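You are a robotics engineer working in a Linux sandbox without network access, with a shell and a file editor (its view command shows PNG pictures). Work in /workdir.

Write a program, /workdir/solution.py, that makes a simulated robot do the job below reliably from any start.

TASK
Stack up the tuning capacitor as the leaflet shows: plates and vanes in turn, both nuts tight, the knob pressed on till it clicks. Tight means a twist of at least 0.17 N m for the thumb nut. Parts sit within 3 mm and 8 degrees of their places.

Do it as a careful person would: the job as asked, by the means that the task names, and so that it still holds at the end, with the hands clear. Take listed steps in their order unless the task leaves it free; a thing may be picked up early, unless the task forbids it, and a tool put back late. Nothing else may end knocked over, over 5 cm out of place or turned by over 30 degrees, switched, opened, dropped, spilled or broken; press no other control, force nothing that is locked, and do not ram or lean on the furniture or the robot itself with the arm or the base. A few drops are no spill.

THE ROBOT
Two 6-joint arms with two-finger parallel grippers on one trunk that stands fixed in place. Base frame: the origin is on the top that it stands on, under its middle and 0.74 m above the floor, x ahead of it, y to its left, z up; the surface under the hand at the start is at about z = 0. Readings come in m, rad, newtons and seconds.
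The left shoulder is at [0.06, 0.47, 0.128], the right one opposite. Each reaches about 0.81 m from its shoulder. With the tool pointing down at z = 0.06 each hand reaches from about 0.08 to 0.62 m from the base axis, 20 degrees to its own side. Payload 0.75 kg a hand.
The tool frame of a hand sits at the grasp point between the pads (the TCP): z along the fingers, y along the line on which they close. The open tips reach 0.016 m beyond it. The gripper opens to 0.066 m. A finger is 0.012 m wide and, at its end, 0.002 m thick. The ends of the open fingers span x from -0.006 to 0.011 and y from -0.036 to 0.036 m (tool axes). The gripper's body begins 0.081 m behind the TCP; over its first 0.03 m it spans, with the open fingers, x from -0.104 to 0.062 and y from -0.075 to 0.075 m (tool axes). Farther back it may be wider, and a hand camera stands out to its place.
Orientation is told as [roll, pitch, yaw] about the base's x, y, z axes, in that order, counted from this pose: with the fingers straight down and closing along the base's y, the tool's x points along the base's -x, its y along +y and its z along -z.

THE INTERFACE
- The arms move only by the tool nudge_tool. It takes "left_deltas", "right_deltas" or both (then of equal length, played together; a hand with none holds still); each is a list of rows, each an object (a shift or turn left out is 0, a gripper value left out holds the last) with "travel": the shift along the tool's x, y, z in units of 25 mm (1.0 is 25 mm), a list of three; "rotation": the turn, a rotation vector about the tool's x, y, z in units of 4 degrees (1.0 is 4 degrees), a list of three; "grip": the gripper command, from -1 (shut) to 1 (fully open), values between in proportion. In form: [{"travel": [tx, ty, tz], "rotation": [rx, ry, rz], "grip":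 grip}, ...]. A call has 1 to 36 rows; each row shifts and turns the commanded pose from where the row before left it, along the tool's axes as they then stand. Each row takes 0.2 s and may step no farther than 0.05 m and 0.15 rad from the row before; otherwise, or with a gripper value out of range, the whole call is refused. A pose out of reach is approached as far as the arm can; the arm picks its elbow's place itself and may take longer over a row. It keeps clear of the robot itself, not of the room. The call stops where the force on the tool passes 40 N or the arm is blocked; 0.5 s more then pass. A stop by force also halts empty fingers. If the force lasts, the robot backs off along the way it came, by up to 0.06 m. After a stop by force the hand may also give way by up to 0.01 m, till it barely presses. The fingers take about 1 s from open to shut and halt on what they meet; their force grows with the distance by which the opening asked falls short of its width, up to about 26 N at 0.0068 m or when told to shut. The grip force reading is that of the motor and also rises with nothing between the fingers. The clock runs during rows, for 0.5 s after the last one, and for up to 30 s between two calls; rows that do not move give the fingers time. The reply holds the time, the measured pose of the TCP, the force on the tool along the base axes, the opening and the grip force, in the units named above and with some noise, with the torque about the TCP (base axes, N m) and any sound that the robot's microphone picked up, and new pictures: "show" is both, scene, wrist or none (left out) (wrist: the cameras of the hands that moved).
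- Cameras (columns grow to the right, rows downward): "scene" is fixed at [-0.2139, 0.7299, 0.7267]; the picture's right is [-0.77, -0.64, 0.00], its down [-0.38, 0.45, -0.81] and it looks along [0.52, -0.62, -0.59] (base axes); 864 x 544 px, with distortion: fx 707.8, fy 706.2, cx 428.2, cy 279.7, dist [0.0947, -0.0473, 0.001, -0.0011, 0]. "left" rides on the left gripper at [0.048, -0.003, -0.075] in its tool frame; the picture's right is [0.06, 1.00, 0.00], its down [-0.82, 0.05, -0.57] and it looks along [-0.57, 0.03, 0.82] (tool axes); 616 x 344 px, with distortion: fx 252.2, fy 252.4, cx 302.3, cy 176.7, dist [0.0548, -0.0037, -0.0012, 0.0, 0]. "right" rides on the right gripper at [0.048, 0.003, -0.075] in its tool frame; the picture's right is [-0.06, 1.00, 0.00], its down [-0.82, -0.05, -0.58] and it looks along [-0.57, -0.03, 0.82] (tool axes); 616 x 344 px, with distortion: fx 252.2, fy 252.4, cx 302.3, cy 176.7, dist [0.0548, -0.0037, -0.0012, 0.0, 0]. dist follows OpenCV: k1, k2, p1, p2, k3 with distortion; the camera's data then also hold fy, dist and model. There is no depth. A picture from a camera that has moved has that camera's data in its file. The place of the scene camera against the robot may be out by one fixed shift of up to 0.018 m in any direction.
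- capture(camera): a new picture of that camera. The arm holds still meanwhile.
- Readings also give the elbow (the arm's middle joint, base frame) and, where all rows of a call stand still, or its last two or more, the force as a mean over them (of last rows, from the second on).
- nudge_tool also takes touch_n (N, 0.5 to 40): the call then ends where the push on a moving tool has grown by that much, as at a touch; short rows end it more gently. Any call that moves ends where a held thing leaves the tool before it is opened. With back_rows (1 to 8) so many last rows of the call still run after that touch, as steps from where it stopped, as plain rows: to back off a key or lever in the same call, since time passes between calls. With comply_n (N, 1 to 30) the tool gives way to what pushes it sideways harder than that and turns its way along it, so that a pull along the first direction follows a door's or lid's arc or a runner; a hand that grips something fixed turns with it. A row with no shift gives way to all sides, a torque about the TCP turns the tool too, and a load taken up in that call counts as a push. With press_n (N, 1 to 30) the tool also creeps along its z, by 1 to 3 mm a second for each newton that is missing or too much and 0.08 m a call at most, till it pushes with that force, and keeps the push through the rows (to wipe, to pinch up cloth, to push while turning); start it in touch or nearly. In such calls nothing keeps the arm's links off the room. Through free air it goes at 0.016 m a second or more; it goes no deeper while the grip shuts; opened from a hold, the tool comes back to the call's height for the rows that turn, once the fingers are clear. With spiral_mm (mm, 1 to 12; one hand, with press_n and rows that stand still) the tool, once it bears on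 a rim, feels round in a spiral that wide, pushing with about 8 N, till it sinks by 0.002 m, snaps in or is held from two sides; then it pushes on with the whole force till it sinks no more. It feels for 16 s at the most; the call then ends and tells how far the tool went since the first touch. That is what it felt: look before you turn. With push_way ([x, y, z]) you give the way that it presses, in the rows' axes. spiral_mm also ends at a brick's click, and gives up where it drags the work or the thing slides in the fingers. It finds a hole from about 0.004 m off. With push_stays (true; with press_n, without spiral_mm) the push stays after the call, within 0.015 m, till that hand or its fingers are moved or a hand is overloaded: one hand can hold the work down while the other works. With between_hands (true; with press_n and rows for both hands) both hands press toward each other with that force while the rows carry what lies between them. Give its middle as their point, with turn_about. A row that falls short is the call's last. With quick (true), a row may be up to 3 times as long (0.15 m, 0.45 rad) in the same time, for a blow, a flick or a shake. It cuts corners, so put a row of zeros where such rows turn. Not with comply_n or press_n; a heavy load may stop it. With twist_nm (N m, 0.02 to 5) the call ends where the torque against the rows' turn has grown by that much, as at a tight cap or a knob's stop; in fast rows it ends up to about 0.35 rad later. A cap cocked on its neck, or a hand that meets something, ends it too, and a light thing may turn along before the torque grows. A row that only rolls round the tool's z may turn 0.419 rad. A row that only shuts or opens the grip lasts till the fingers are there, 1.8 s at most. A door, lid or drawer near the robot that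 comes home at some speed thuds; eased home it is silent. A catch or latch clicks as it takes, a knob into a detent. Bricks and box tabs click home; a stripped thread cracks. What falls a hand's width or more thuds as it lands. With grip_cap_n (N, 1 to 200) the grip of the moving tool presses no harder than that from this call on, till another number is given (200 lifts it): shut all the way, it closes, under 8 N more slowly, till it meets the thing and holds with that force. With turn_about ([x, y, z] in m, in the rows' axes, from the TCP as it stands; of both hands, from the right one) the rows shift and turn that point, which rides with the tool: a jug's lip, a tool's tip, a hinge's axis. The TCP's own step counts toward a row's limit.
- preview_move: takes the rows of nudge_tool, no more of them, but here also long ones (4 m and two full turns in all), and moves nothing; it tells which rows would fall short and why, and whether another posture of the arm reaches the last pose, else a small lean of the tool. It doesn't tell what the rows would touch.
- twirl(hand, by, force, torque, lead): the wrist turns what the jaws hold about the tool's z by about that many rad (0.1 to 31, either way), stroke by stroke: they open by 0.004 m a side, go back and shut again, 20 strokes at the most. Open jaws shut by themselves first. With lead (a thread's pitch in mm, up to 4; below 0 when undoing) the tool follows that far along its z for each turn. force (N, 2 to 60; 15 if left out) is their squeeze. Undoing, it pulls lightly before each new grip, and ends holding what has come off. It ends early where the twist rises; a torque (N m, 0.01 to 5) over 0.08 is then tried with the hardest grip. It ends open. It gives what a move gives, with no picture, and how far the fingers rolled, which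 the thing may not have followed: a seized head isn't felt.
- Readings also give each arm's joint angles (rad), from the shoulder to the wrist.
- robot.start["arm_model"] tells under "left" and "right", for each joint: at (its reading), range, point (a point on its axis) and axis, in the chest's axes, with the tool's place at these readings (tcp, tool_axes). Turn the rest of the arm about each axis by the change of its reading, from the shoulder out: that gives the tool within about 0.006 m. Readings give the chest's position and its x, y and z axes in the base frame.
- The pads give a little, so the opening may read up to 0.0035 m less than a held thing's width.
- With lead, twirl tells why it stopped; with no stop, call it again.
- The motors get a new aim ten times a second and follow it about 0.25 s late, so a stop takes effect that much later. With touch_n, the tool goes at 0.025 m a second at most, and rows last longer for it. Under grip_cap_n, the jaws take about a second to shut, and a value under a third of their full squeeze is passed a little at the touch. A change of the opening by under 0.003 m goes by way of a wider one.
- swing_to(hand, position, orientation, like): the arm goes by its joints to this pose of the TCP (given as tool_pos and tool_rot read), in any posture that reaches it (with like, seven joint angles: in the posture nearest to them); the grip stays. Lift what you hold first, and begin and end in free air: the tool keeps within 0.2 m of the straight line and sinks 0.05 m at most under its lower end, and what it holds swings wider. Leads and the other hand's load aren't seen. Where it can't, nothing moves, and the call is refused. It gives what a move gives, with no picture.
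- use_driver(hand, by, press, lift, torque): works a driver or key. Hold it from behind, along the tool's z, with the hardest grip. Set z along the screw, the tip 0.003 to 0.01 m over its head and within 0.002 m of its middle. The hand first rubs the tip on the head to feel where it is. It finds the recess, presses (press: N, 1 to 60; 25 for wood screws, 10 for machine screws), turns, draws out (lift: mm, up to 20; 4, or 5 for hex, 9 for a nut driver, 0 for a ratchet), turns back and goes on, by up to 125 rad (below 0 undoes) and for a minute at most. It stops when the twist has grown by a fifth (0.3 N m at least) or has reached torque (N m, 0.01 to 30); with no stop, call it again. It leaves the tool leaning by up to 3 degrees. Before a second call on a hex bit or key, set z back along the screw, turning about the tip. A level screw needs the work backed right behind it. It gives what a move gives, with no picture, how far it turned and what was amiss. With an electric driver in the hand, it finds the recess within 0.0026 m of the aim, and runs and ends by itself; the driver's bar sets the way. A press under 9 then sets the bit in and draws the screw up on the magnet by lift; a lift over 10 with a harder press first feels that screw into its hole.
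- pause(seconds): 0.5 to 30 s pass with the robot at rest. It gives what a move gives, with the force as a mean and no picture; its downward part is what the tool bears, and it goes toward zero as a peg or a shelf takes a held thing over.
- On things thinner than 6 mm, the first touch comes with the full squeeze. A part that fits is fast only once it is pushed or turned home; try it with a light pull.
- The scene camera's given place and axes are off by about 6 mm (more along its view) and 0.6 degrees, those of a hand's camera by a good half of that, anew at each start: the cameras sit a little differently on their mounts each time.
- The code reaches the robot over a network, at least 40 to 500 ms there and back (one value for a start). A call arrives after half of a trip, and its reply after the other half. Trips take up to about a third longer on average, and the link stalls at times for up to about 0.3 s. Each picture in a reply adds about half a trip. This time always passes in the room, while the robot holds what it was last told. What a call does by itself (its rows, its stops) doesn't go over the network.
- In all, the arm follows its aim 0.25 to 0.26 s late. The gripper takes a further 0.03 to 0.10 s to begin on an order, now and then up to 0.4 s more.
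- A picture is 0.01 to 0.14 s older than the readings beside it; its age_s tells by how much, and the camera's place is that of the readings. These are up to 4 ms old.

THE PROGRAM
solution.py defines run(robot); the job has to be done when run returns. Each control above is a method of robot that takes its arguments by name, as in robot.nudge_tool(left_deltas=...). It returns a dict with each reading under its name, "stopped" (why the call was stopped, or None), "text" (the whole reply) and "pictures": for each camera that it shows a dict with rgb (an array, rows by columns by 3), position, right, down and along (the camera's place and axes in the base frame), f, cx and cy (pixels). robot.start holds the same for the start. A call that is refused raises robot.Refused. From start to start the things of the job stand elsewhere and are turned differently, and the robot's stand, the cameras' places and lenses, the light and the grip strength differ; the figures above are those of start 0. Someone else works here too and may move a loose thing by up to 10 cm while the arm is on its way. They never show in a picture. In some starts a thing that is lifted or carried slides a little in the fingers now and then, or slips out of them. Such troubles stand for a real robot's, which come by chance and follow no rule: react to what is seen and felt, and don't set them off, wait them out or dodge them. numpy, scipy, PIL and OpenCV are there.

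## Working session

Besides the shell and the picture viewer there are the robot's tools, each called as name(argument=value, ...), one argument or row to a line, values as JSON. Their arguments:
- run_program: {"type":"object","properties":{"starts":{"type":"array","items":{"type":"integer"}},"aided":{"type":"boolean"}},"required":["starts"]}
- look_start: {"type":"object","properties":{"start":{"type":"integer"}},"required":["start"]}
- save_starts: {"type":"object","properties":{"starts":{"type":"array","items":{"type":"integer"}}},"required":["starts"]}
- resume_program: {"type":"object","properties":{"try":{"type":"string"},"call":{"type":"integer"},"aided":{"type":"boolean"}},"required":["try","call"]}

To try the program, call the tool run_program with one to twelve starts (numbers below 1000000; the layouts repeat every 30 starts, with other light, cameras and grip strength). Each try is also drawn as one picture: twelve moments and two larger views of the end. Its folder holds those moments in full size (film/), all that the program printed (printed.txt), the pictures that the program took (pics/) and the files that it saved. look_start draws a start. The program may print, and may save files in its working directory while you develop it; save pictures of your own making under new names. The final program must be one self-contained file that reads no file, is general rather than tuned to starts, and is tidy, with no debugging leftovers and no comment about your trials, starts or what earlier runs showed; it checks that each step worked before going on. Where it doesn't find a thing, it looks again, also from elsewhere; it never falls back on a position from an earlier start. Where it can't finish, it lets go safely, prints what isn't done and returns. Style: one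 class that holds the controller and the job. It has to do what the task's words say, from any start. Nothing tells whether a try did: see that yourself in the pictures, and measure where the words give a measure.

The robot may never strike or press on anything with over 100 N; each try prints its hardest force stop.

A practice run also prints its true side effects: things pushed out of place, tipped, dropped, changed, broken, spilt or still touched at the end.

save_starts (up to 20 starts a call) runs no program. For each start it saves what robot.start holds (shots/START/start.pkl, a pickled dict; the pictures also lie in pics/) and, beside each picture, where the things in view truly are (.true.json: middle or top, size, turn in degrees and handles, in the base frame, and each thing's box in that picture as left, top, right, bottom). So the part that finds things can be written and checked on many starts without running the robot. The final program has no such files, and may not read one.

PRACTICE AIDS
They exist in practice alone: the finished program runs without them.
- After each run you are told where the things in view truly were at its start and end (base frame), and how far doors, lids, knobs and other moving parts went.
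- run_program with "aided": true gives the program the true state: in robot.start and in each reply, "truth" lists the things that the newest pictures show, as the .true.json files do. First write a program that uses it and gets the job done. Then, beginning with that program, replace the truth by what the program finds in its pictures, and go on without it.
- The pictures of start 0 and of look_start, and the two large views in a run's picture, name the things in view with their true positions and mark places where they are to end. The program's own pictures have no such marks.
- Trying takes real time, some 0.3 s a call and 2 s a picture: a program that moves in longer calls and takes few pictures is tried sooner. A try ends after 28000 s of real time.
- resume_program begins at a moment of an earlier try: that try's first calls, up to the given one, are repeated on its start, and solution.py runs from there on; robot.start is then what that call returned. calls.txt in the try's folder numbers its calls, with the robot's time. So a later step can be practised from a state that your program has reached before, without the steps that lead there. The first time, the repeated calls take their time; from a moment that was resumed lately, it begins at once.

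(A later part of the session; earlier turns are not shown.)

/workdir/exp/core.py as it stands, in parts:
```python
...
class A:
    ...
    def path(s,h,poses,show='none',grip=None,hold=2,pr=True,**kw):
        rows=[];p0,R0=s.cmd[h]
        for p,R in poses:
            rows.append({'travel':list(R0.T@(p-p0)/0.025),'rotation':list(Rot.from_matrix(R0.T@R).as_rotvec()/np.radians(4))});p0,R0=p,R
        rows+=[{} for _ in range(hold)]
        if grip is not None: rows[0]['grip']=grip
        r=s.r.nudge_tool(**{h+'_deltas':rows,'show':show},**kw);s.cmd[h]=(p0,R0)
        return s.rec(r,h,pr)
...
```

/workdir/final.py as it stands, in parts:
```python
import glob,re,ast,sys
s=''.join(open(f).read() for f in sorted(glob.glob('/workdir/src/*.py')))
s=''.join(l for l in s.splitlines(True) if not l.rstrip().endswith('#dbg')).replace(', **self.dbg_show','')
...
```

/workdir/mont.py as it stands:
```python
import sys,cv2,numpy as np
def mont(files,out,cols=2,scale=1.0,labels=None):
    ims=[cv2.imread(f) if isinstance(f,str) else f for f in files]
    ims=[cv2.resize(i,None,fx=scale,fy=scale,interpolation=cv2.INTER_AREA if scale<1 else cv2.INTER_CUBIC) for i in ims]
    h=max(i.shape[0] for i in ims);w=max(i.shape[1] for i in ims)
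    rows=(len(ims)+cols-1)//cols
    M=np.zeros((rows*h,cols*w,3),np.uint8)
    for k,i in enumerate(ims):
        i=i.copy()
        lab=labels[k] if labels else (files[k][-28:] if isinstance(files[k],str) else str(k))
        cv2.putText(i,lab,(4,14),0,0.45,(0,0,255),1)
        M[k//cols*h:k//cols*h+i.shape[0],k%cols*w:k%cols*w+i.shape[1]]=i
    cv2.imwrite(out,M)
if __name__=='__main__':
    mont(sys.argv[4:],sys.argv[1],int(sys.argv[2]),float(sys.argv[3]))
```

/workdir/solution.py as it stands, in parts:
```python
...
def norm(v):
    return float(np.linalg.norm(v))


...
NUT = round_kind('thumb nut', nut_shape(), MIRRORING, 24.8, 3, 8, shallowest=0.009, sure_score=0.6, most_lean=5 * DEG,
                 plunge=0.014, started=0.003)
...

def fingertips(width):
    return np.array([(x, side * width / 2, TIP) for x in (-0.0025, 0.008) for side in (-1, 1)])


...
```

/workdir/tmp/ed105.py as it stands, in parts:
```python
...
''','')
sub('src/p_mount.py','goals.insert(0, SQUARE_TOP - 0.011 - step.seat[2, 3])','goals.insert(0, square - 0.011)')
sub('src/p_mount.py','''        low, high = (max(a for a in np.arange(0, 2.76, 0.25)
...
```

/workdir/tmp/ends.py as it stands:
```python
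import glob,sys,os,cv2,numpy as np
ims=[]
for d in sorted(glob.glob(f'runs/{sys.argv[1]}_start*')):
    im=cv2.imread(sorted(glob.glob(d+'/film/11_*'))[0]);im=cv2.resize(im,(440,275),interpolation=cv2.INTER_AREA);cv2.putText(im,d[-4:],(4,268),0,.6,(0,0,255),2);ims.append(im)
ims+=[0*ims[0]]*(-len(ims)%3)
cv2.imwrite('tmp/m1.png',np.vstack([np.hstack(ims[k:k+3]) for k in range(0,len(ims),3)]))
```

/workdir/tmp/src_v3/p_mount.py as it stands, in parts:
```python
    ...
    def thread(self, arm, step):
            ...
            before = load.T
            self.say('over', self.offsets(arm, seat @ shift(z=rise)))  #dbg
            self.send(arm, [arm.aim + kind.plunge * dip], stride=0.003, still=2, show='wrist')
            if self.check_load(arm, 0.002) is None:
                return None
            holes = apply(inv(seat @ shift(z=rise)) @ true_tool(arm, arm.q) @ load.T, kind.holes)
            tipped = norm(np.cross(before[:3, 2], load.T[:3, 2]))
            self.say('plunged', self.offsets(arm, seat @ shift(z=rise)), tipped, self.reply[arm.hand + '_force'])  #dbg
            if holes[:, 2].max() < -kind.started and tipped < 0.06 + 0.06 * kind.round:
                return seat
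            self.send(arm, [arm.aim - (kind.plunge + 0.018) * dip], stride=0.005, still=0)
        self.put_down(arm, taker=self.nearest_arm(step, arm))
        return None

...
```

```bash
cd /workdir && diff -rq src tmp/src_v3; python - <<'E'
p='src/p_mount.py';s=open(p).read()
a="""            if holes[:, 2].max() < -kind.started and tipped < 0.06 + 0.06 * kind.round:
"""
b="""            needed = start_depth(kind, holes, self.reply[arm.hand + '_force'][2])
            if holes[:, 2].max() < -needed and tipped < 0.06 + 0.06 * kind.round:
"""
assert s.count(a)==1;open(p,'w').write(s.replace(a,b))
import glob
p=[f for f in glob.glob('src/*.py') if 'def fingertips(width):' in open(f).read()][0];s=open(p).read()
new='''def start_depth(kind, holes, push):
    """How far a part must have sunk to be on its pins; more for a nut that is off centre or bears on something."""
    doubt = np.clip(norm(holes[0, :2]) - 0.001 + 0.00035 * (push - 5), 0, 0.002)
    return kind.started + doubt * (kind is NUT)


'''
open(p,'w').write(s.replace('def fingertips(width):',new+'def fingertips(width):'))
E
python final.py; diff solution.py tmp/final_v3.py; cat > tmp/t55.py <<'E'
import io,contextlib,sys,numpy as np
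with contextlib.redirect_stdout(io.StringIO()): exec(open('tmp/t54.py').read())
sys.path.insert(0,'.');import solution as S
m=lambda z,x,y,f:-z-1e3*S.start_depth(S.NUT,np.array([[x,y,z]])*1e-3,f)
good=sorted(m(r[1],r[2],r[3],float(r[6])) for r in rows if r[0]=='thumb nut' and r[7] in('stroke','STOPPED'))
bad=sorted(m(r[1],r[2],r[3],float(r[6])) for r in rows if r[0]=='thumb nut' and r[7] not in('stroke','STOPPED'))
print('started',len(good),np.round(good[:7],2),'blocked',len(bad),np.round(bad[-7:],2))
print('deep fit of 4039',[round(m(-3.5,-.8,2.1,f),2) for f in (4,6,8)])
print([S.start_depth(k,k.holes,9.)==k.started for k in (S.PLATE,S.END_PLATE,S.VANE,S.COLLAR,S.KNOB)])
E
python tmp/t55.py
```

```text
unused ['__init__']
attrs never read set() {None}
2559 lines; >120: 0 >130: 0
622,627d621
< def start_depth(kind, holes, push):
<     """How far a part must have sunk to be on its pins; more for a nut that is off centre or bears on something."""
<     doubt = np.clip(norm(holes[0, :2]) - 0.001 + 0.00035 * (push - 5), 0, 0.002)
<     return kind.started + doubt * (kind is NUT)
< 
< 
1927,1928c1921
<             needed = start_depth(kind, holes, self.reply[arm.hand + '_force'][2])
<             if holes[:, 2].max() < -needed and tipped < 0.06 + 0.06 * kind.round:
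---
>             if holes[:, 2].max() < -kind.started and tipped < 0.06 + 0.06 * kind.round:
started 56 [0.2 0.5 0.5 0.6 0.7 2.4 2.7] blocked 25 [-2.39 -2.14 -1.97 -1.93 -1.78 -1.73 -1.68]
deep fit of 4039 [np.float64(-0.4), np.float64(-1.1), np.float64(-1.5)]
[np.True_, np.True_, np.True_, np.True_, np.True_]
```

```bash
cd /workdir && cp solution.py tmp/final_v4.py && cp -r src tmp/src_v4
python -c "import ast;ast.parse(open('solution.py').read())" && echo ok
```

```text
ok
```

run_program(
  starts=[4069,4022,4024,4026,4028,4030,4031,4034,4035,4038],
)

```text
start 4069: the program ran to its end; ended at 1159 s after 449 calls; force stops 0; side effects: none; picture: runs/043_start4069/film.png
truly, at the start (base frame, m): capacitor base middle [0.305, -0.047, 0.051], turned -92.0 degrees; notched plate middle [0.214, 0.388, 0.018], turned 83.0 degrees; notched plate middle [0.141, 0.054, 0.006], turned -103.0 degrees; notched plate middle [0.378, 0.11, 0.013], turned -89.0 degrees; notched plate middle [0.322, 0.395, 0.008], turned 34.0 degrees; ceramic end plate middle [0.464, 0.286, 0.016], turned -137.0 degrees; brass vane middle [0.112, -0.198, 0.006], turned 158.0 degrees; brass vane middle [0.362, -0.393, 0.015], turned 19.0 degrees; brass vane middle [0.261, -0.242, 0.015], turned 10.0 degrees; brass vane middle [0.234, -0.412, 0.015], turned -170.0 degrees; red collar middle [0.336, -0.16, 0.005], turned -37.0 degrees; thumb nut middle [0.442, 0.011, 0.007], turned -70.0 degrees; thumb nut middle [0.123, -0.088, 0.007], turned -177.0 degrees; fluted black knob middle [0.618, -0.325, 0.01], turned 50.0 degrees; plate board middle [0.32, 0.22, 0.008], turned -90.0 degrees; vane board middle [0.32, -0.31, 0.005], turned -90.0 degrees
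truly, at the end (base frame, m): capacitor base middle [0.293, -0.039, 0.051], turned -97.0 degrees; notched plate middle [0.307, -0.04, 0.064], turned -97.0 degrees; notched plate middle [0.307, -0.041, 0.029], turned -97.0 degrees; notched plate middle [0.307, -0.041, 0.041], turned -97.0 degrees; notched plate middle [0.306, -0.04, 0.053], turned -97.0 degrees; ceramic end plate middle [0.294, -0.039, 0.074], turned -97.0 degrees; brass vane middle [0.279, -0.052, 0.064], turned -97.0 degrees; brass vane middle [0.279, -0.051, 0.041], turned -97.0 degrees; brass vane middle [0.279, -0.051, 0.029], turned -97.0 degrees; brass vane middle [0.28, -0.051, 0.053], turned -97.0 degrees; thumb nut middle [0.301, -0.088, 0.085], turned 91.0 degrees; thumb nut middle [0.313, 0.007, 0.085], turned 47.0 degrees; fluted black knob middle [0.281, -0.038, 0.1], turned -136.0 degrees; yellow test lead middle [0.319, 0.421, 0.003]; blue test lead middle [0.32, -0.51, 0.003]; vane board middle [0.32, -0.31, 0.005], turned -90.0 degrees
Done: stacked, both nuts tight, the knob clicked on.

start 4022: the program ran to its end; ended at 1107 s after 456 calls; force stops 0; side effects: none; picture: runs/043_start4022/film.png
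truly, at the start (base frame, m): capacitor base middle [0.378, 0.003, 0.051], turned -164.0 degrees; notched plate middle [0.337, 0.329, 0.02], turned -88.0 degrees; notched plate middle [0.167, 0.362, 0.006], turned -93.0 degrees; notched plate middle [0.279, 0.122, 0.006], turned 1.0 degrees; notched plate middle [0.429, 0.383, 0.019], turned 134.0 degrees; ceramic end plate middle [0.296, 0.217, 0.02], turned 12.0 degrees; brass vane middle [0.373, -0.148, 0.015], turned -1.0 degrees; brass vane middle [0.321, -0.386, 0.016], turned 97.0 degrees; brass vane middle [0.195, -0.042, 0.006], turned 77.0 degrees; brass vane middle [0.406, -0.376, 0.015], turned -4.0 degrees; red collar middle [0.347, -0.231, 0.014], turned 176.0 degrees; thumb nut middle [0.509, -0.258, 0.008], turned -61.0 degrees; thumb nut middle [0.149, 0.116, 0.007], turned -134.0 degrees; fluted black knob middle [0.154, -0.306, 0.01], turned -81.0 degrees; vane board middle [0.36, -0.266, 0.005], turned -90.0 degrees; plate board middle [0.343, 0.289, 0.008], turned -86.0 degrees
truly, at the end (base frame, m): capacitor base middle [0.267, -0.004, 0.051], turned -163.0 degrees; notched plate middle [0.27, -0.017, 0.029], turned -163.0 degrees; notched plate middle [0.27, -0.017, 0.064], turned -163.0 degrees; notched plate middle [0.27, -0.016, 0.053], turned -163.0 degrees; notched plate middle [0.27, -0.017, 0.041], turned -163.0 degrees; ceramic end plate middle [0.267, -0.004, 0.074], turned -163.0 degrees; brass vane middle [0.249, 0.004, 0.064], turned -163.0 degrees; brass vane middle [0.25, 0.004, 0.029], turned -164.0 degrees; brass vane middle [0.249, 0.004, 0.053], turned -165.0 degrees; brass vane middle [0.249, 0.004, 0.041], turned -163.0 degrees; red collar middle [0.263, 0.008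, 0.083], turned -144.0 degrees; thumb nut middle [0.225, -0.031, 0.085], turned 79.0 degrees; thumb nut middle [0.317, -0.003, 0.085], turned 110.0 degrees; fluted black knob middle [0.263, 0.008, 0.1], turned -33.0 degrees; blue plug middle [0.246, -0.432, 0.007], turned -90.0 degrees; yellow plug middle [0.246, 0.443, 0.007], turned -90.0 degrees
Done: stacked, both nuts tight, the knob clicked on.

start 4024: the program ran to its end; ended at 1008 s after 422 calls; force stops 0; side effects: none; picture: runs/043_start4024/film.png
truly, at the start (base frame, m): capacitor base middle [0.337, -0.013, 0.051], turned -93.0 degrees; notched plate middle [0.309, 0.451, 0.013], turned 111.0 degrees; notched plate middle [0.294, 0.271, 0.022], turned 0.0 degrees; notched plate middle [0.416, 0.174, 0.018], turned -52.0 degrees; notched plate middle [0.519, 0.392, 0.01], turned 85.0 degrees; ceramic end plate middle [0.457, 0.025, 0.004], turned -94.0 degrees; brass vane middle [0.465, -0.143, 0.015], turned 172.0 degrees; brass vane middle [0.4, -0.287, 0.015], turned -144.0 degrees; brass vane middle [0.216, -0.15, 0.009], turned 163.0 degrees; brass vane middle [0.19, 0.065, 0.006], turned -153.0 degrees; red collar middle [0.334, -0.19, 0.014], turned -76.0 degrees; thumb nut middle [0.551, -0.302, 0.007], turned -144.0 degrees; thumb nut middle [0.375, -0.17, 0.016], turned 49.0 degrees; fluted black knob middle [0.303, -0.286, 0.019], turned 127.0 degrees; plate board middle [0.365, 0.272, 0.008], turned -90.0 degrees; vane board middle [0.37, -0.26, 0.005], turned -90.0 degrees
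truly, at the end (base frame, m): capacitor base middle [0.337, -0.013, 0.051], turned -93.0 degrees; notched plate middle [0.35, -0.015, 0.053], turned -93.0 degrees; notched plate middle [0.351, -0.015, 0.029], turned -94.0 degrees; notched plate middle [0.35, -0.015, 0.041], turned -93.0 degrees; notched plate middle [0.351, -0.014, 0.064], turned -93.0 degrees; ceramic end plate middle [0.337, -0.013, 0.074], turned -93.0 degrees; brass vane middle [0.324, -0.027, 0.041], turned -93.0 degrees; brass vane middle [0.324, -0.027, 0.029], turned -93.0 degrees; brass vane middle [0.324, -0.027, 0.064], turned -94.0 degrees; brass vane middle [0.324, -0.027, 0.053], turned -94.0 degrees; red collar middle [0.325, -0.013, 0.083], turned -82.0 degrees; thumb nut middle [0.354, 0.034, 0.085], turned 120.0 degrees; thumb nut middle [0.348, -0.062, 0.085], turned -83.0 degrees; fluted black knob middle [0.325, -0.013, 0.1], turned -88.0 degrees; blue plug middle [0.246, -0.433, 0.007], turned -90.0 degrees; yellow plug middle [0.246, 0.443, 0.007], turned -90.0 degrees
Done: stacked, both nuts tight, the knob clicked on.

start 4026: the program ran to its end; ended at 1261 s after 507 calls; force stops 0; side effects: none; picture: runs/043_start4026/film.png
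truly, at the start (base frame, m): capacitor base middle [0.39, 0.029, 0.051], turned -99.0 degrees; notched plate middle [0.286, 0.457, 0.012], turned -17.0 degrees; notched plate middle [0.395, 0.31, 0.02], turned 121.0 degrees; notched plate middle [0.179, 0.166, 0.006], turned -116.0 degrees; notched plate middle [0.51, 0.392, 0.017], turned 58.0 degrees; ceramic end plate middle [0.449, 0.195, 0.02], turned 0.0 degrees; brass vane middle [0.154, -0.195, 0.006], turned 65.0 degrees; brass vane middle [0.296, -0.217, 0.015], turned 87.0 degrees; brass vane middle [0.258, 0.022, 0.006], turned -11.0 degrees; brass vane middle [0.411, -0.103, 0.006], turned -87.0 degrees; red collar middle [0.145, 0.063, 0.005], turned -156.0 degrees; thumb nut middle [0.588, -0.257, 0.007], turned 155.0 degrees; thumb nut middle [0.411, -0.372, 0.016], turned -46.0 degrees; fluted black knob middle [0.209, -0.078, 0.01], turned 36.0 degrees; vane board middle [0.37, -0.26, 0.005], turned -90.0 degrees; plate board middle [0.377, 0.27, 0.008], turned -90.0 degrees
truly, at the end (base frame, m): capacitor base middle [0.301, 0.008, 0.051], turned -100.0 degrees; notched plate middle [0.315, 0.005, 0.064], turned -100.0 degrees; notched plate middle [0.315, 0.005, 0.053], turned -100.0 degrees; notched plate middle [0.315, 0.005, 0.029], turned -100.0 degrees; notched plate middle [0.315, 0.005, 0.041], turned -100.0 degrees; ceramic end plate middle [0.302, 0.008, 0.074], turned -100.0 degrees; brass vane middle [0.287, -0.004, 0.041], turned -100.0 degrees; brass vane middle [0.287, -0.004, 0.064], turned -100.0 degrees; brass vane middle [0.287, -0.004, 0.053], turned -100.0 degrees; brass vane middle [0.287, -0.004, 0.029], turned -100.0 degrees; red collar middle [0.289, 0.01,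 0.083], turned 174.0 degrees; thumb nut middle [0.307, -0.042, 0.085], turned 112.0 degrees; thumb nut middle [0.324, 0.053, 0.085], turned -102.0 degrees; fluted black knob middle [0.29, 0.01, 0.1], turned 86.0 degrees; blue plug middle [0.246, -0.433, 0.007], turned -90.0 degrees; yellow plug middle [0.246, 0.442, 0.007], turned -90.0 degrees
The vane slipped out of the right hand.
The plate slipped out of the left hand.
Done: stacked, both nuts tight, the knob clicked on.

start 4028: the program ran to its end; ended at 1048 s after 360 calls; force stops 0; side effects: none; picture: runs/043_start4028/film.png
truly, at the start (base frame, m): capacitor base middle [0.356, 0.027, 0.051], turned 28.0 degrees; notched plate middle [0.265, 0.244, 0.017], turned -108.0 degrees; notched plate middle [0.31, 0.432, 0.009], turned 18.0 degrees; notched plate middle [0.167, 0.157, 0.009], turned 112.0 degrees; notched plate middle [0.459, 0.392, 0.016], turned 71.0 degrees; ceramic end plate middle [0.378, 0.242, 0.017], turned 80.0 degrees; brass vane middle [0.427, -0.146, 0.015], turned 22.0 degrees; brass vane middle [0.515, -0.29, 0.006], turned 91.0 degrees; brass vane middle [0.173, -0.027, 0.006], turned -172.0 degrees; brass vane middle [0.216, -0.219, 0.015], turned 176.0 degrees; red collar middle [0.095, -0.318, 0.005], turned 96.0 degrees; thumb nut middle [0.137, -0.281, 0.007], turned -142.0 degrees; thumb nut middle [0.107, -0.063, 0.007], turned -116.0 degrees; fluted black knob middle [0.3, -0.34, 0.019], turned 109.0 degrees; plate board middle [0.32, 0.27, 0.008], turned -90.0 degrees; vane board middle [0.32, -0.26, 0.005], turned -90.0 degrees
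truly, at the end (base frame, m): capacitor base middle [0.328, -0.001, 0.051], turned 26.0 degrees; notched plate middle [0.322, 0.011, 0.029], turned 26.0 degrees; notched plate middle [0.322, 0.011, 0.041], turned 26.0 degrees; notched plate middle [0.322, 0.01, 0.053], turned 26.0 degrees; notched plate middle [0.322, 0.012, 0.065], turned -154.0 degrees; ceramic end plate middle [0.328, 0.0, 0.078], turned 26.0 degrees; brass vane middle [0.347, -0.006, 0.067], turned 26.0 degrees; brass vane middle [0.346, -0.006, 0.029], turned 26.0 degrees; brass vane middle [0.347, -0.006, 0.041], turned 26.0 degrees; brass vane middle [0.346, -0.005, 0.053], turned 26.0 degrees; red collar middle [0.095, -0.318, 0.005], turned 96.0 degrees; thumb nut middle [0.137, -0.281, 0.007], turned -142.0 degrees; thumb nut middle [0.107, -0.063, 0.007], turned -116.0 degrees; fluted black knob middle [0.3, -0.34, 0.019], turned 109.0 degrees; blue test lead middle [0.32, -0.46, 0.003]; yellow test lead middle [0.32, 0.472, 0.003]
The vane slipped out of the right hand.
Not done: the end plate does not go home; still to go on: end plate, collar, thumb nut, thumb nut, knob

start 4030: the program ran to its end; ended at 1172 s after 474 calls; force stops 0; side effects: none; picture: runs/043_start4030/film.png
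truly, at the start (base frame, m): capacitor base middle [0.358, -0.115, 0.051], turned 151.0 degrees; notched plate middle [0.216, 0.254, 0.01], turned -89.0 degrees; notched plate middle [0.25, 0.107, 0.02], turned -140.0 degrees; notched plate middle [0.417, 0.027, 0.009], turned -11.0 degrees; notched plate middle [0.491, 0.309, 0.01], turned 13.0 degrees; ceramic end plate middle [0.451, 0.161, 0.02], turned 159.0 degrees; brass vane middle [0.35, -0.284, 0.015], turned 150.0 degrees; brass vane middle [0.462, -0.312, 0.015], turned -144.0 degrees; brass vane middle [0.144, -0.052, 0.006], turned -10.0 degrees; brass vane middle [0.154, -0.344, 0.006], turned 68.0 degrees; red collar middle [0.207, -0.167, 0.005], turned 58.0 degrees; thumb nut middle [0.365, -0.384, 0.016], turned -103.0 degrees; thumb nut middle [0.598, -0.392, 0.007], turned 154.0 degrees; fluted black knob middle [0.35, -0.494, 0.015], turned -8.0 degrees; plate board middle [0.37, 0.17, 0.008], turned -90.0 degrees; vane board middle [0.37, -0.36, 0.005], turned -90.0 degrees
truly, at the end (base frame, m): capacitor base middle [0.279, -0.041, 0.051], turned 155.0 degrees; notched plate middle [0.273, -0.054, 0.053], turned 155.0 degrees; notched plate middle [0.273, -0.054, 0.029], turned 155.0 degrees; notched plate middle [0.274, -0.054, 0.064], turned 155.0 degrees; notched plate middle [0.273, -0.053, 0.041], turned 155.0 degrees; ceramic end plate middle [0.279, -0.042, 0.074], turned 155.0 degrees; brass vane middle [0.272, -0.024, 0.064], turned 155.0 degrees; red collar middle [0.285, -0.03, 0.083], turned 31.0 degrees; thumb nut middle [0.317, -0.074, 0.085], turned 146.0 degrees; thumb nut middle [0.23, -0.034, 0.085], turned -120.0 degrees; fluted black knob middle [0.284, -0.031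, 0.1], turned 70.0 degrees; vane board middle [0.37, -0.359, 0.005], turned -90.0 degrees; yellow plug middle [0.246, 0.398, 0.007], turned -90.0 degrees; red plug middle [0.256, 0.453, 0.007], turned -90.0 degrees; yellow test lead middle [0.369, 0.37, 0.003]; red test lead middle [0.369, 0.48, 0.003]
The thumb nut slipped out of the right hand.
Done: stacked, both nuts tight, the knob clicked on.

start 4031: the program ran to its end; ended at 1121 s after 460 calls; force stops 0; side effects: none; picture: runs/043_start4031/film.png
truly, at the start (base frame, m): capacitor base middle [0.349, -0.072, 0.051], turned -97.0 degrees; notched plate middle [0.414, 0.228, 0.015], turned 87.0 degrees; notched plate middle [0.408, 0.095, 0.009], turned 178.0 degrees; notched plate middle [0.308, 0.134, 0.017], turned 86.0 degrees; notched plate middle [0.44, 0.382, 0.007], turned -175.0 degrees; ceramic end plate middle [0.33, 0.411, 0.01], turned 89.0 degrees; brass vane middle [0.48, -0.104, 0.006], turned 90.0 degrees; brass vane middle [0.476, -0.298, 0.015], turned -14.0 degrees; brass vane middle [0.518, -0.413, 0.012], turned 11.0 degrees; brass vane middle [0.175, -0.078, 0.006], turned 70.0 degrees; red collar middle [0.179, -0.257, 0.005], turned -48.0 degrees; thumb nut middle [0.284, -0.302, 0.016], turned -87.0 degrees; thumb nut middle [0.219, -0.353, 0.012], turned 88.0 degrees; fluted black knob middle [0.278, -0.428, 0.019], turned 30.0 degrees; vane board middle [0.374, -0.312, 0.005], turned -92.0 degrees; plate board middle [0.355, 0.234, 0.008], turned -90.0 degrees
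truly, at the end (base frame, m): capacitor base middle [0.287, -0.039, 0.051], turned -96.0 degrees; notched plate middle [0.3, -0.041, 0.065], turned -96.0 degrees; notched plate middle [0.301, -0.041, 0.053], turned -97.0 degrees; notched plate middle [0.3, -0.041, 0.029], turned -96.0 degrees; notched plate middle [0.3, -0.041, 0.041], turned -97.0 degrees; ceramic end plate middle [0.287, -0.039, 0.074], turned -96.0 degrees; brass vane middle [0.273, -0.052, 0.053], turned -97.0 degrees; brass vane middle [0.273, -0.052, 0.029], turned -97.0 degrees; brass vane middle [0.274, -0.052, 0.064], turned -96.0 degrees; brass vane middle [0.273, -0.052, 0.041], turned -97.0 degrees; red collar middle [0.275, -0.038, 0.083], turned -55.0 degrees; thumb nut middle [0.306, 0.007, 0.085], turned 177.0 degrees; thumb nut middle [0.295, -0.088, 0.085], turned -124.0 degrees; fluted black knob middle [0.275, -0.038, 0.1], turned 83.0 degrees; yellow plug middle [0.246, 0.392, 0.007], turned -89.0 degrees; yellow plug middle [0.245, 0.448, 0.007], turned -90.0 degrees
Done: stacked, both nuts tight, the knob clicked on.

start 4034: the program ran to its end; ended at 1174 s after 489 calls; force stops 0; side effects: none; picture: runs/043_start4034/film.png
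truly, at the start (base frame, m): capacitor base middle [0.359, -0.009, 0.051], turned -90.0 degrees; notched plate middle [0.214, 0.389, 0.013], turned -94.0 degrees; notched plate middle [0.189, -0.025, 0.006], turned 149.0 degrees; notched plate middle [0.326, 0.439, 0.01], turned -153.0 degrees; notched plate middle [0.426, 0.221, 0.021], turned -144.0 degrees; ceramic end plate middle [0.181, 0.183, 0.012], turned -33.0 degrees; brass vane middle [0.336, -0.33, 0.015], turned -81.0 degrees; brass vane middle [0.491, -0.315, 0.015], turned 52.0 degrees; brass vane middle [0.335, -0.22, 0.015], turned 109.0 degrees; brass vane middle [0.157, -0.262, 0.006], turned -14.0 degrees; red collar middle [0.275, -0.419, 0.005], turned -33.0 degrees; thumb nut middle [0.32, -0.145, 0.016], turned -19.0 degrees; thumb nut middle [0.471, -0.049, 0.007], turned -37.0 degrees; fluted black knob middle [0.495, -0.126, 0.015], turned 29.0 degrees; vane board middle [0.37, -0.26, 0.005], turned -90.0 degrees; plate board middle [0.37, 0.268, 0.008], turned -93.0 degrees
truly, at the end (base frame, m): capacitor base middle [0.351, -0.012, 0.051], turned -90.0 degrees; notched plate middle [0.365, -0.013, 0.064], turned -90.0 degrees; notched plate middle [0.365, -0.012, 0.029], turned -91.0 degrees; notched plate middle [0.365, -0.013, 0.041], turned -91.0 degrees; notched plate middle [0.365, -0.013, 0.053], turned -91.0 degrees; ceramic end plate middle [0.352, -0.012, 0.074], turned -91.0 degrees; brass vane middle [0.339, -0.026, 0.041], turned -91.0 degrees; brass vane middle [0.339, -0.026, 0.064], turned -90.0 degrees; brass vane middle [0.339, -0.026, 0.053], turned -90.0 degrees; brass vane middle [0.339, -0.026, 0.029], turned -90.0 degrees; red collar middle [0.339,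 -0.012, 0.083], turned 27.0 degrees; thumb nut middle [0.366, 0.036, 0.085], turned -80.0 degrees; thumb nut middle [0.365, -0.06, 0.085], turned -164.0 degrees; fluted black knob middle [0.339, -0.012, 0.1], turned -6.0 degrees; blue plug middle [0.282, -0.449, 0.007], turned -115.0 degrees; yellow plug middle [0.246, 0.443, 0.007], turned -89.0 degrees
Done: stacked, both nuts tight, the knob clicked on.

start 4035: the program ran to its end; ended at 1097 s after 462 calls; force stops 0; side effects: none; picture: runs/043_start4035/film.png
truly, at the start (base frame, m): capacitor base middle [0.35, 0.005, 0.051], turned -90.0 degrees; notched plate middle [0.218, 0.076, 0.013], turned 60.0 degrees; notched plate middle [0.333, 0.216, 0.021], turned -80.0 degrees; notched plate middle [0.201, -0.114, 0.013], turned -88.0 degrees; notched plate middle [0.175, 0.324, 0.015], turned -21.0 degrees; ceramic end plate middle [0.478, 0.44, 0.006], turned 1.0 degrees; brass vane middle [0.478, 0.038, 0.006], turned 163.0 degrees; brass vane middle [0.472, -0.055, 0.006], turned 92.0 degrees; brass vane middle [0.333, -0.228, 0.015], turned -76.0 degrees; brass vane middle [0.645, -0.294, 0.006], turned 34.0 degrees; red collar middle [0.138, -0.222, 0.005], turned -173.0 degrees; thumb nut middle [0.41, -0.33, 0.016], turned -137.0 degrees; thumb nut middle [0.518, -0.245, 0.007], turned -143.0 degrees; fluted black knob middle [0.364, -0.15, 0.019], turned 120.0 degrees; plate board middle [0.341, 0.254, 0.008], turned -82.0 degrees; vane board middle [0.34, -0.228, 0.005], turned -91.0 degrees
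truly, at the end (base frame, m): capacitor base middle [0.302, -0.016, 0.051], turned -83.0 degrees; notched plate middle [0.315, -0.015, 0.041], turned -83.0 degrees; notched plate middle [0.315, -0.014, 0.064], turned -83.0 degrees; notched plate middle [0.315, -0.015, 0.029], turned -83.0 degrees; notched plate middle [0.315, -0.015, 0.053], turned -83.0 degrees; ceramic end plate middle [0.303, -0.017, 0.074], turned -83.0 degrees; brass vane middle [0.292, -0.032, 0.053], turned -82.0 degrees; brass vane middle [0.291, -0.032, 0.064], turned -83.0 degrees; brass vane middle [0.291, -0.032, 0.029], turned -83.0 degrees; brass vane middle [0.291, -0.032, 0.041], turned -83.0 degrees; thumb nut middle [0.31, 0.033, 0.085], turned 115.0 degrees; thumb nut middle [0.322, -0.062, 0.085], turned -78.0 degrees; fluted black knob middle [0.29, -0.018, 0.1], turned 127.0 degrees; blue plug middle [0.246, -0.432, 0.007], turned -90.0 degrees; blue test lead middle [0.37, -0.46, 0.003]; yellow plug middle [0.245, 0.443, 0.007], turned -90.0 degrees
Done: stacked, both nuts tight, the knob clicked on.

start 4038: the program ran to its end; ended at 1188 s after 469 calls; force stops 0; side effects: none; picture: runs/043_start4038/film.png
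truly, at the start (base frame, m): capacitor base middle [0.417, -0.019, 0.051], turned -32.0 degrees; notched plate middle [0.2, 0.352, 0.015], turned 141.0 degrees; notched plate middle [0.203, 0.08, 0.01], turned -74.0 degrees; notched plate middle [0.167, -0.115, 0.006], turned 145.0 degrees; notched plate middle [0.453, 0.348, 0.018], turned 89.0 degrees; ceramic end plate middle [0.377, 0.15, 0.02], turned -177.0 degrees; brass vane middle [0.3, -0.187, 0.014], turned 169.0 degrees; brass vane middle [0.171, -0.32, 0.006], turned -179.0 degrees; brass vane middle [0.177, -0.222, 0.006], turned 117.0 degrees; brass vane middle [0.377, -0.279, 0.015], turned 7.0 degrees; red collar middle [0.482, -0.183, 0.01], turned 96.0 degrees; thumb nut middle [0.448, -0.437, 0.011], turned 58.0 degrees; thumb nut middle [0.274, 0.04, 0.007], turned -13.0 degrees; fluted black knob middle [0.387, -0.397, 0.019], turned 126.0 degrees; vane board middle [0.37, -0.31, 0.005], turned -90.0 degrees; plate board middle [0.342, 0.222, 0.008], turned -88.0 degrees
truly, at the end (base frame, m): capacitor base middle [0.333, -0.027, 0.051], turned -32.0 degrees; notched plate middle [0.341, -0.016, 0.053], turned -32.0 degrees; notched plate middle [0.34, -0.015, 0.064], turned -32.0 degrees; notched plate middle [0.34, -0.015, 0.029], turned -32.0 degrees; notched plate middle [0.34, -0.016, 0.041], turned -32.0 degrees; ceramic end plate middle [0.333, -0.026, 0.074], turned -32.0 degrees; brass vane middle [0.339, -0.045, 0.064], turned -32.0 degrees; brass vane middle [0.339, -0.045, 0.041], turned -32.0 degrees; brass vane middle [0.339, -0.045, 0.053], turned -32.0 degrees; brass vane middle [0.339, -0.045, 0.029], turned -32.0 degrees; red collar middle [0.327, -0.037, 0.083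], turned 97.0 degrees; thumb nut middle [0.382, -0.04, 0.085], turned -21.0 degrees; thumb nut middle [0.3, 0.01, 0.085], turned -112.0 degrees; fluted black knob middle [0.327, -0.037, 0.1], turned 153.0 degrees; yellow plug middle [0.246, 0.393, 0.007], turned -90.0 degrees; yellow test lead middle [0.37, 0.42, 0.003]
Done: stacked, both nuts tight, the knob clicked on.
```

```bash
cd /workdir && python tmp/ends.py 043 && cp tmp/m1.png tmp/m4.png; ls runs/043_start4028/pics | grep png | tr '\n' ' ' | sed 's/.png//g'; python mont.py tmp/m1.png 5 0.5 $(ls runs/043_start4028/pics/*.png | awk -F/ '{split($4,a,"_"); if (a[1]>=195) print $0}' | head -35)
```

```text
000_left 000_right 000_scene 001_left 002_right 007_left 008_left 010_left 011_left 013_left 014_left 017_right 019_right 020_right 022_right 023_right 026_right 029_right 032_right 033_right 035_right 039_right 042_left 045_left 048_left 050_left 062_left 065_left 067_right 070_right 073_left 075_left 080_left 083_left 086_left 091_left 093_right 096_right 100_right 103_right 106_right 112_right 114_left 115_left 117_left 122_left 124_left 127_left 132_left 134_right 136_right 141_right 143_right 145_right 151_right 152_right 155_left 157_left 161_left 165_right 166_right 178_right 180_left 183_left 188_left 192_right 193_right 205_right 207_right 212_right 214_right 216_right 219_right 222_right 226_right 227_right 229_right 234_right 239_right 240_right 242_right 243_right 246_right 248_left 250_left 252_right 254_right 256_right 258_right 259_right 262_right 264_right 265_right 266_right 268_right 269_right 272_right 273_right 275_right 279_right 281_right 283_right 289_right 291_left 293_left 298_left 300_left 305_left 311_left 313_left 317_left 319_left 322_left 324_left 327_left 332_left 334_right 336_right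 340_right 342_right 344_right 348_right 351_left 353_left 357_left 359_left 364_left 368_left 369_left 370_left 376_left 380_left 381_left 382_left 387_left 391_left 392_left 393_left 399_left 403_left 404_left 405_left 
```

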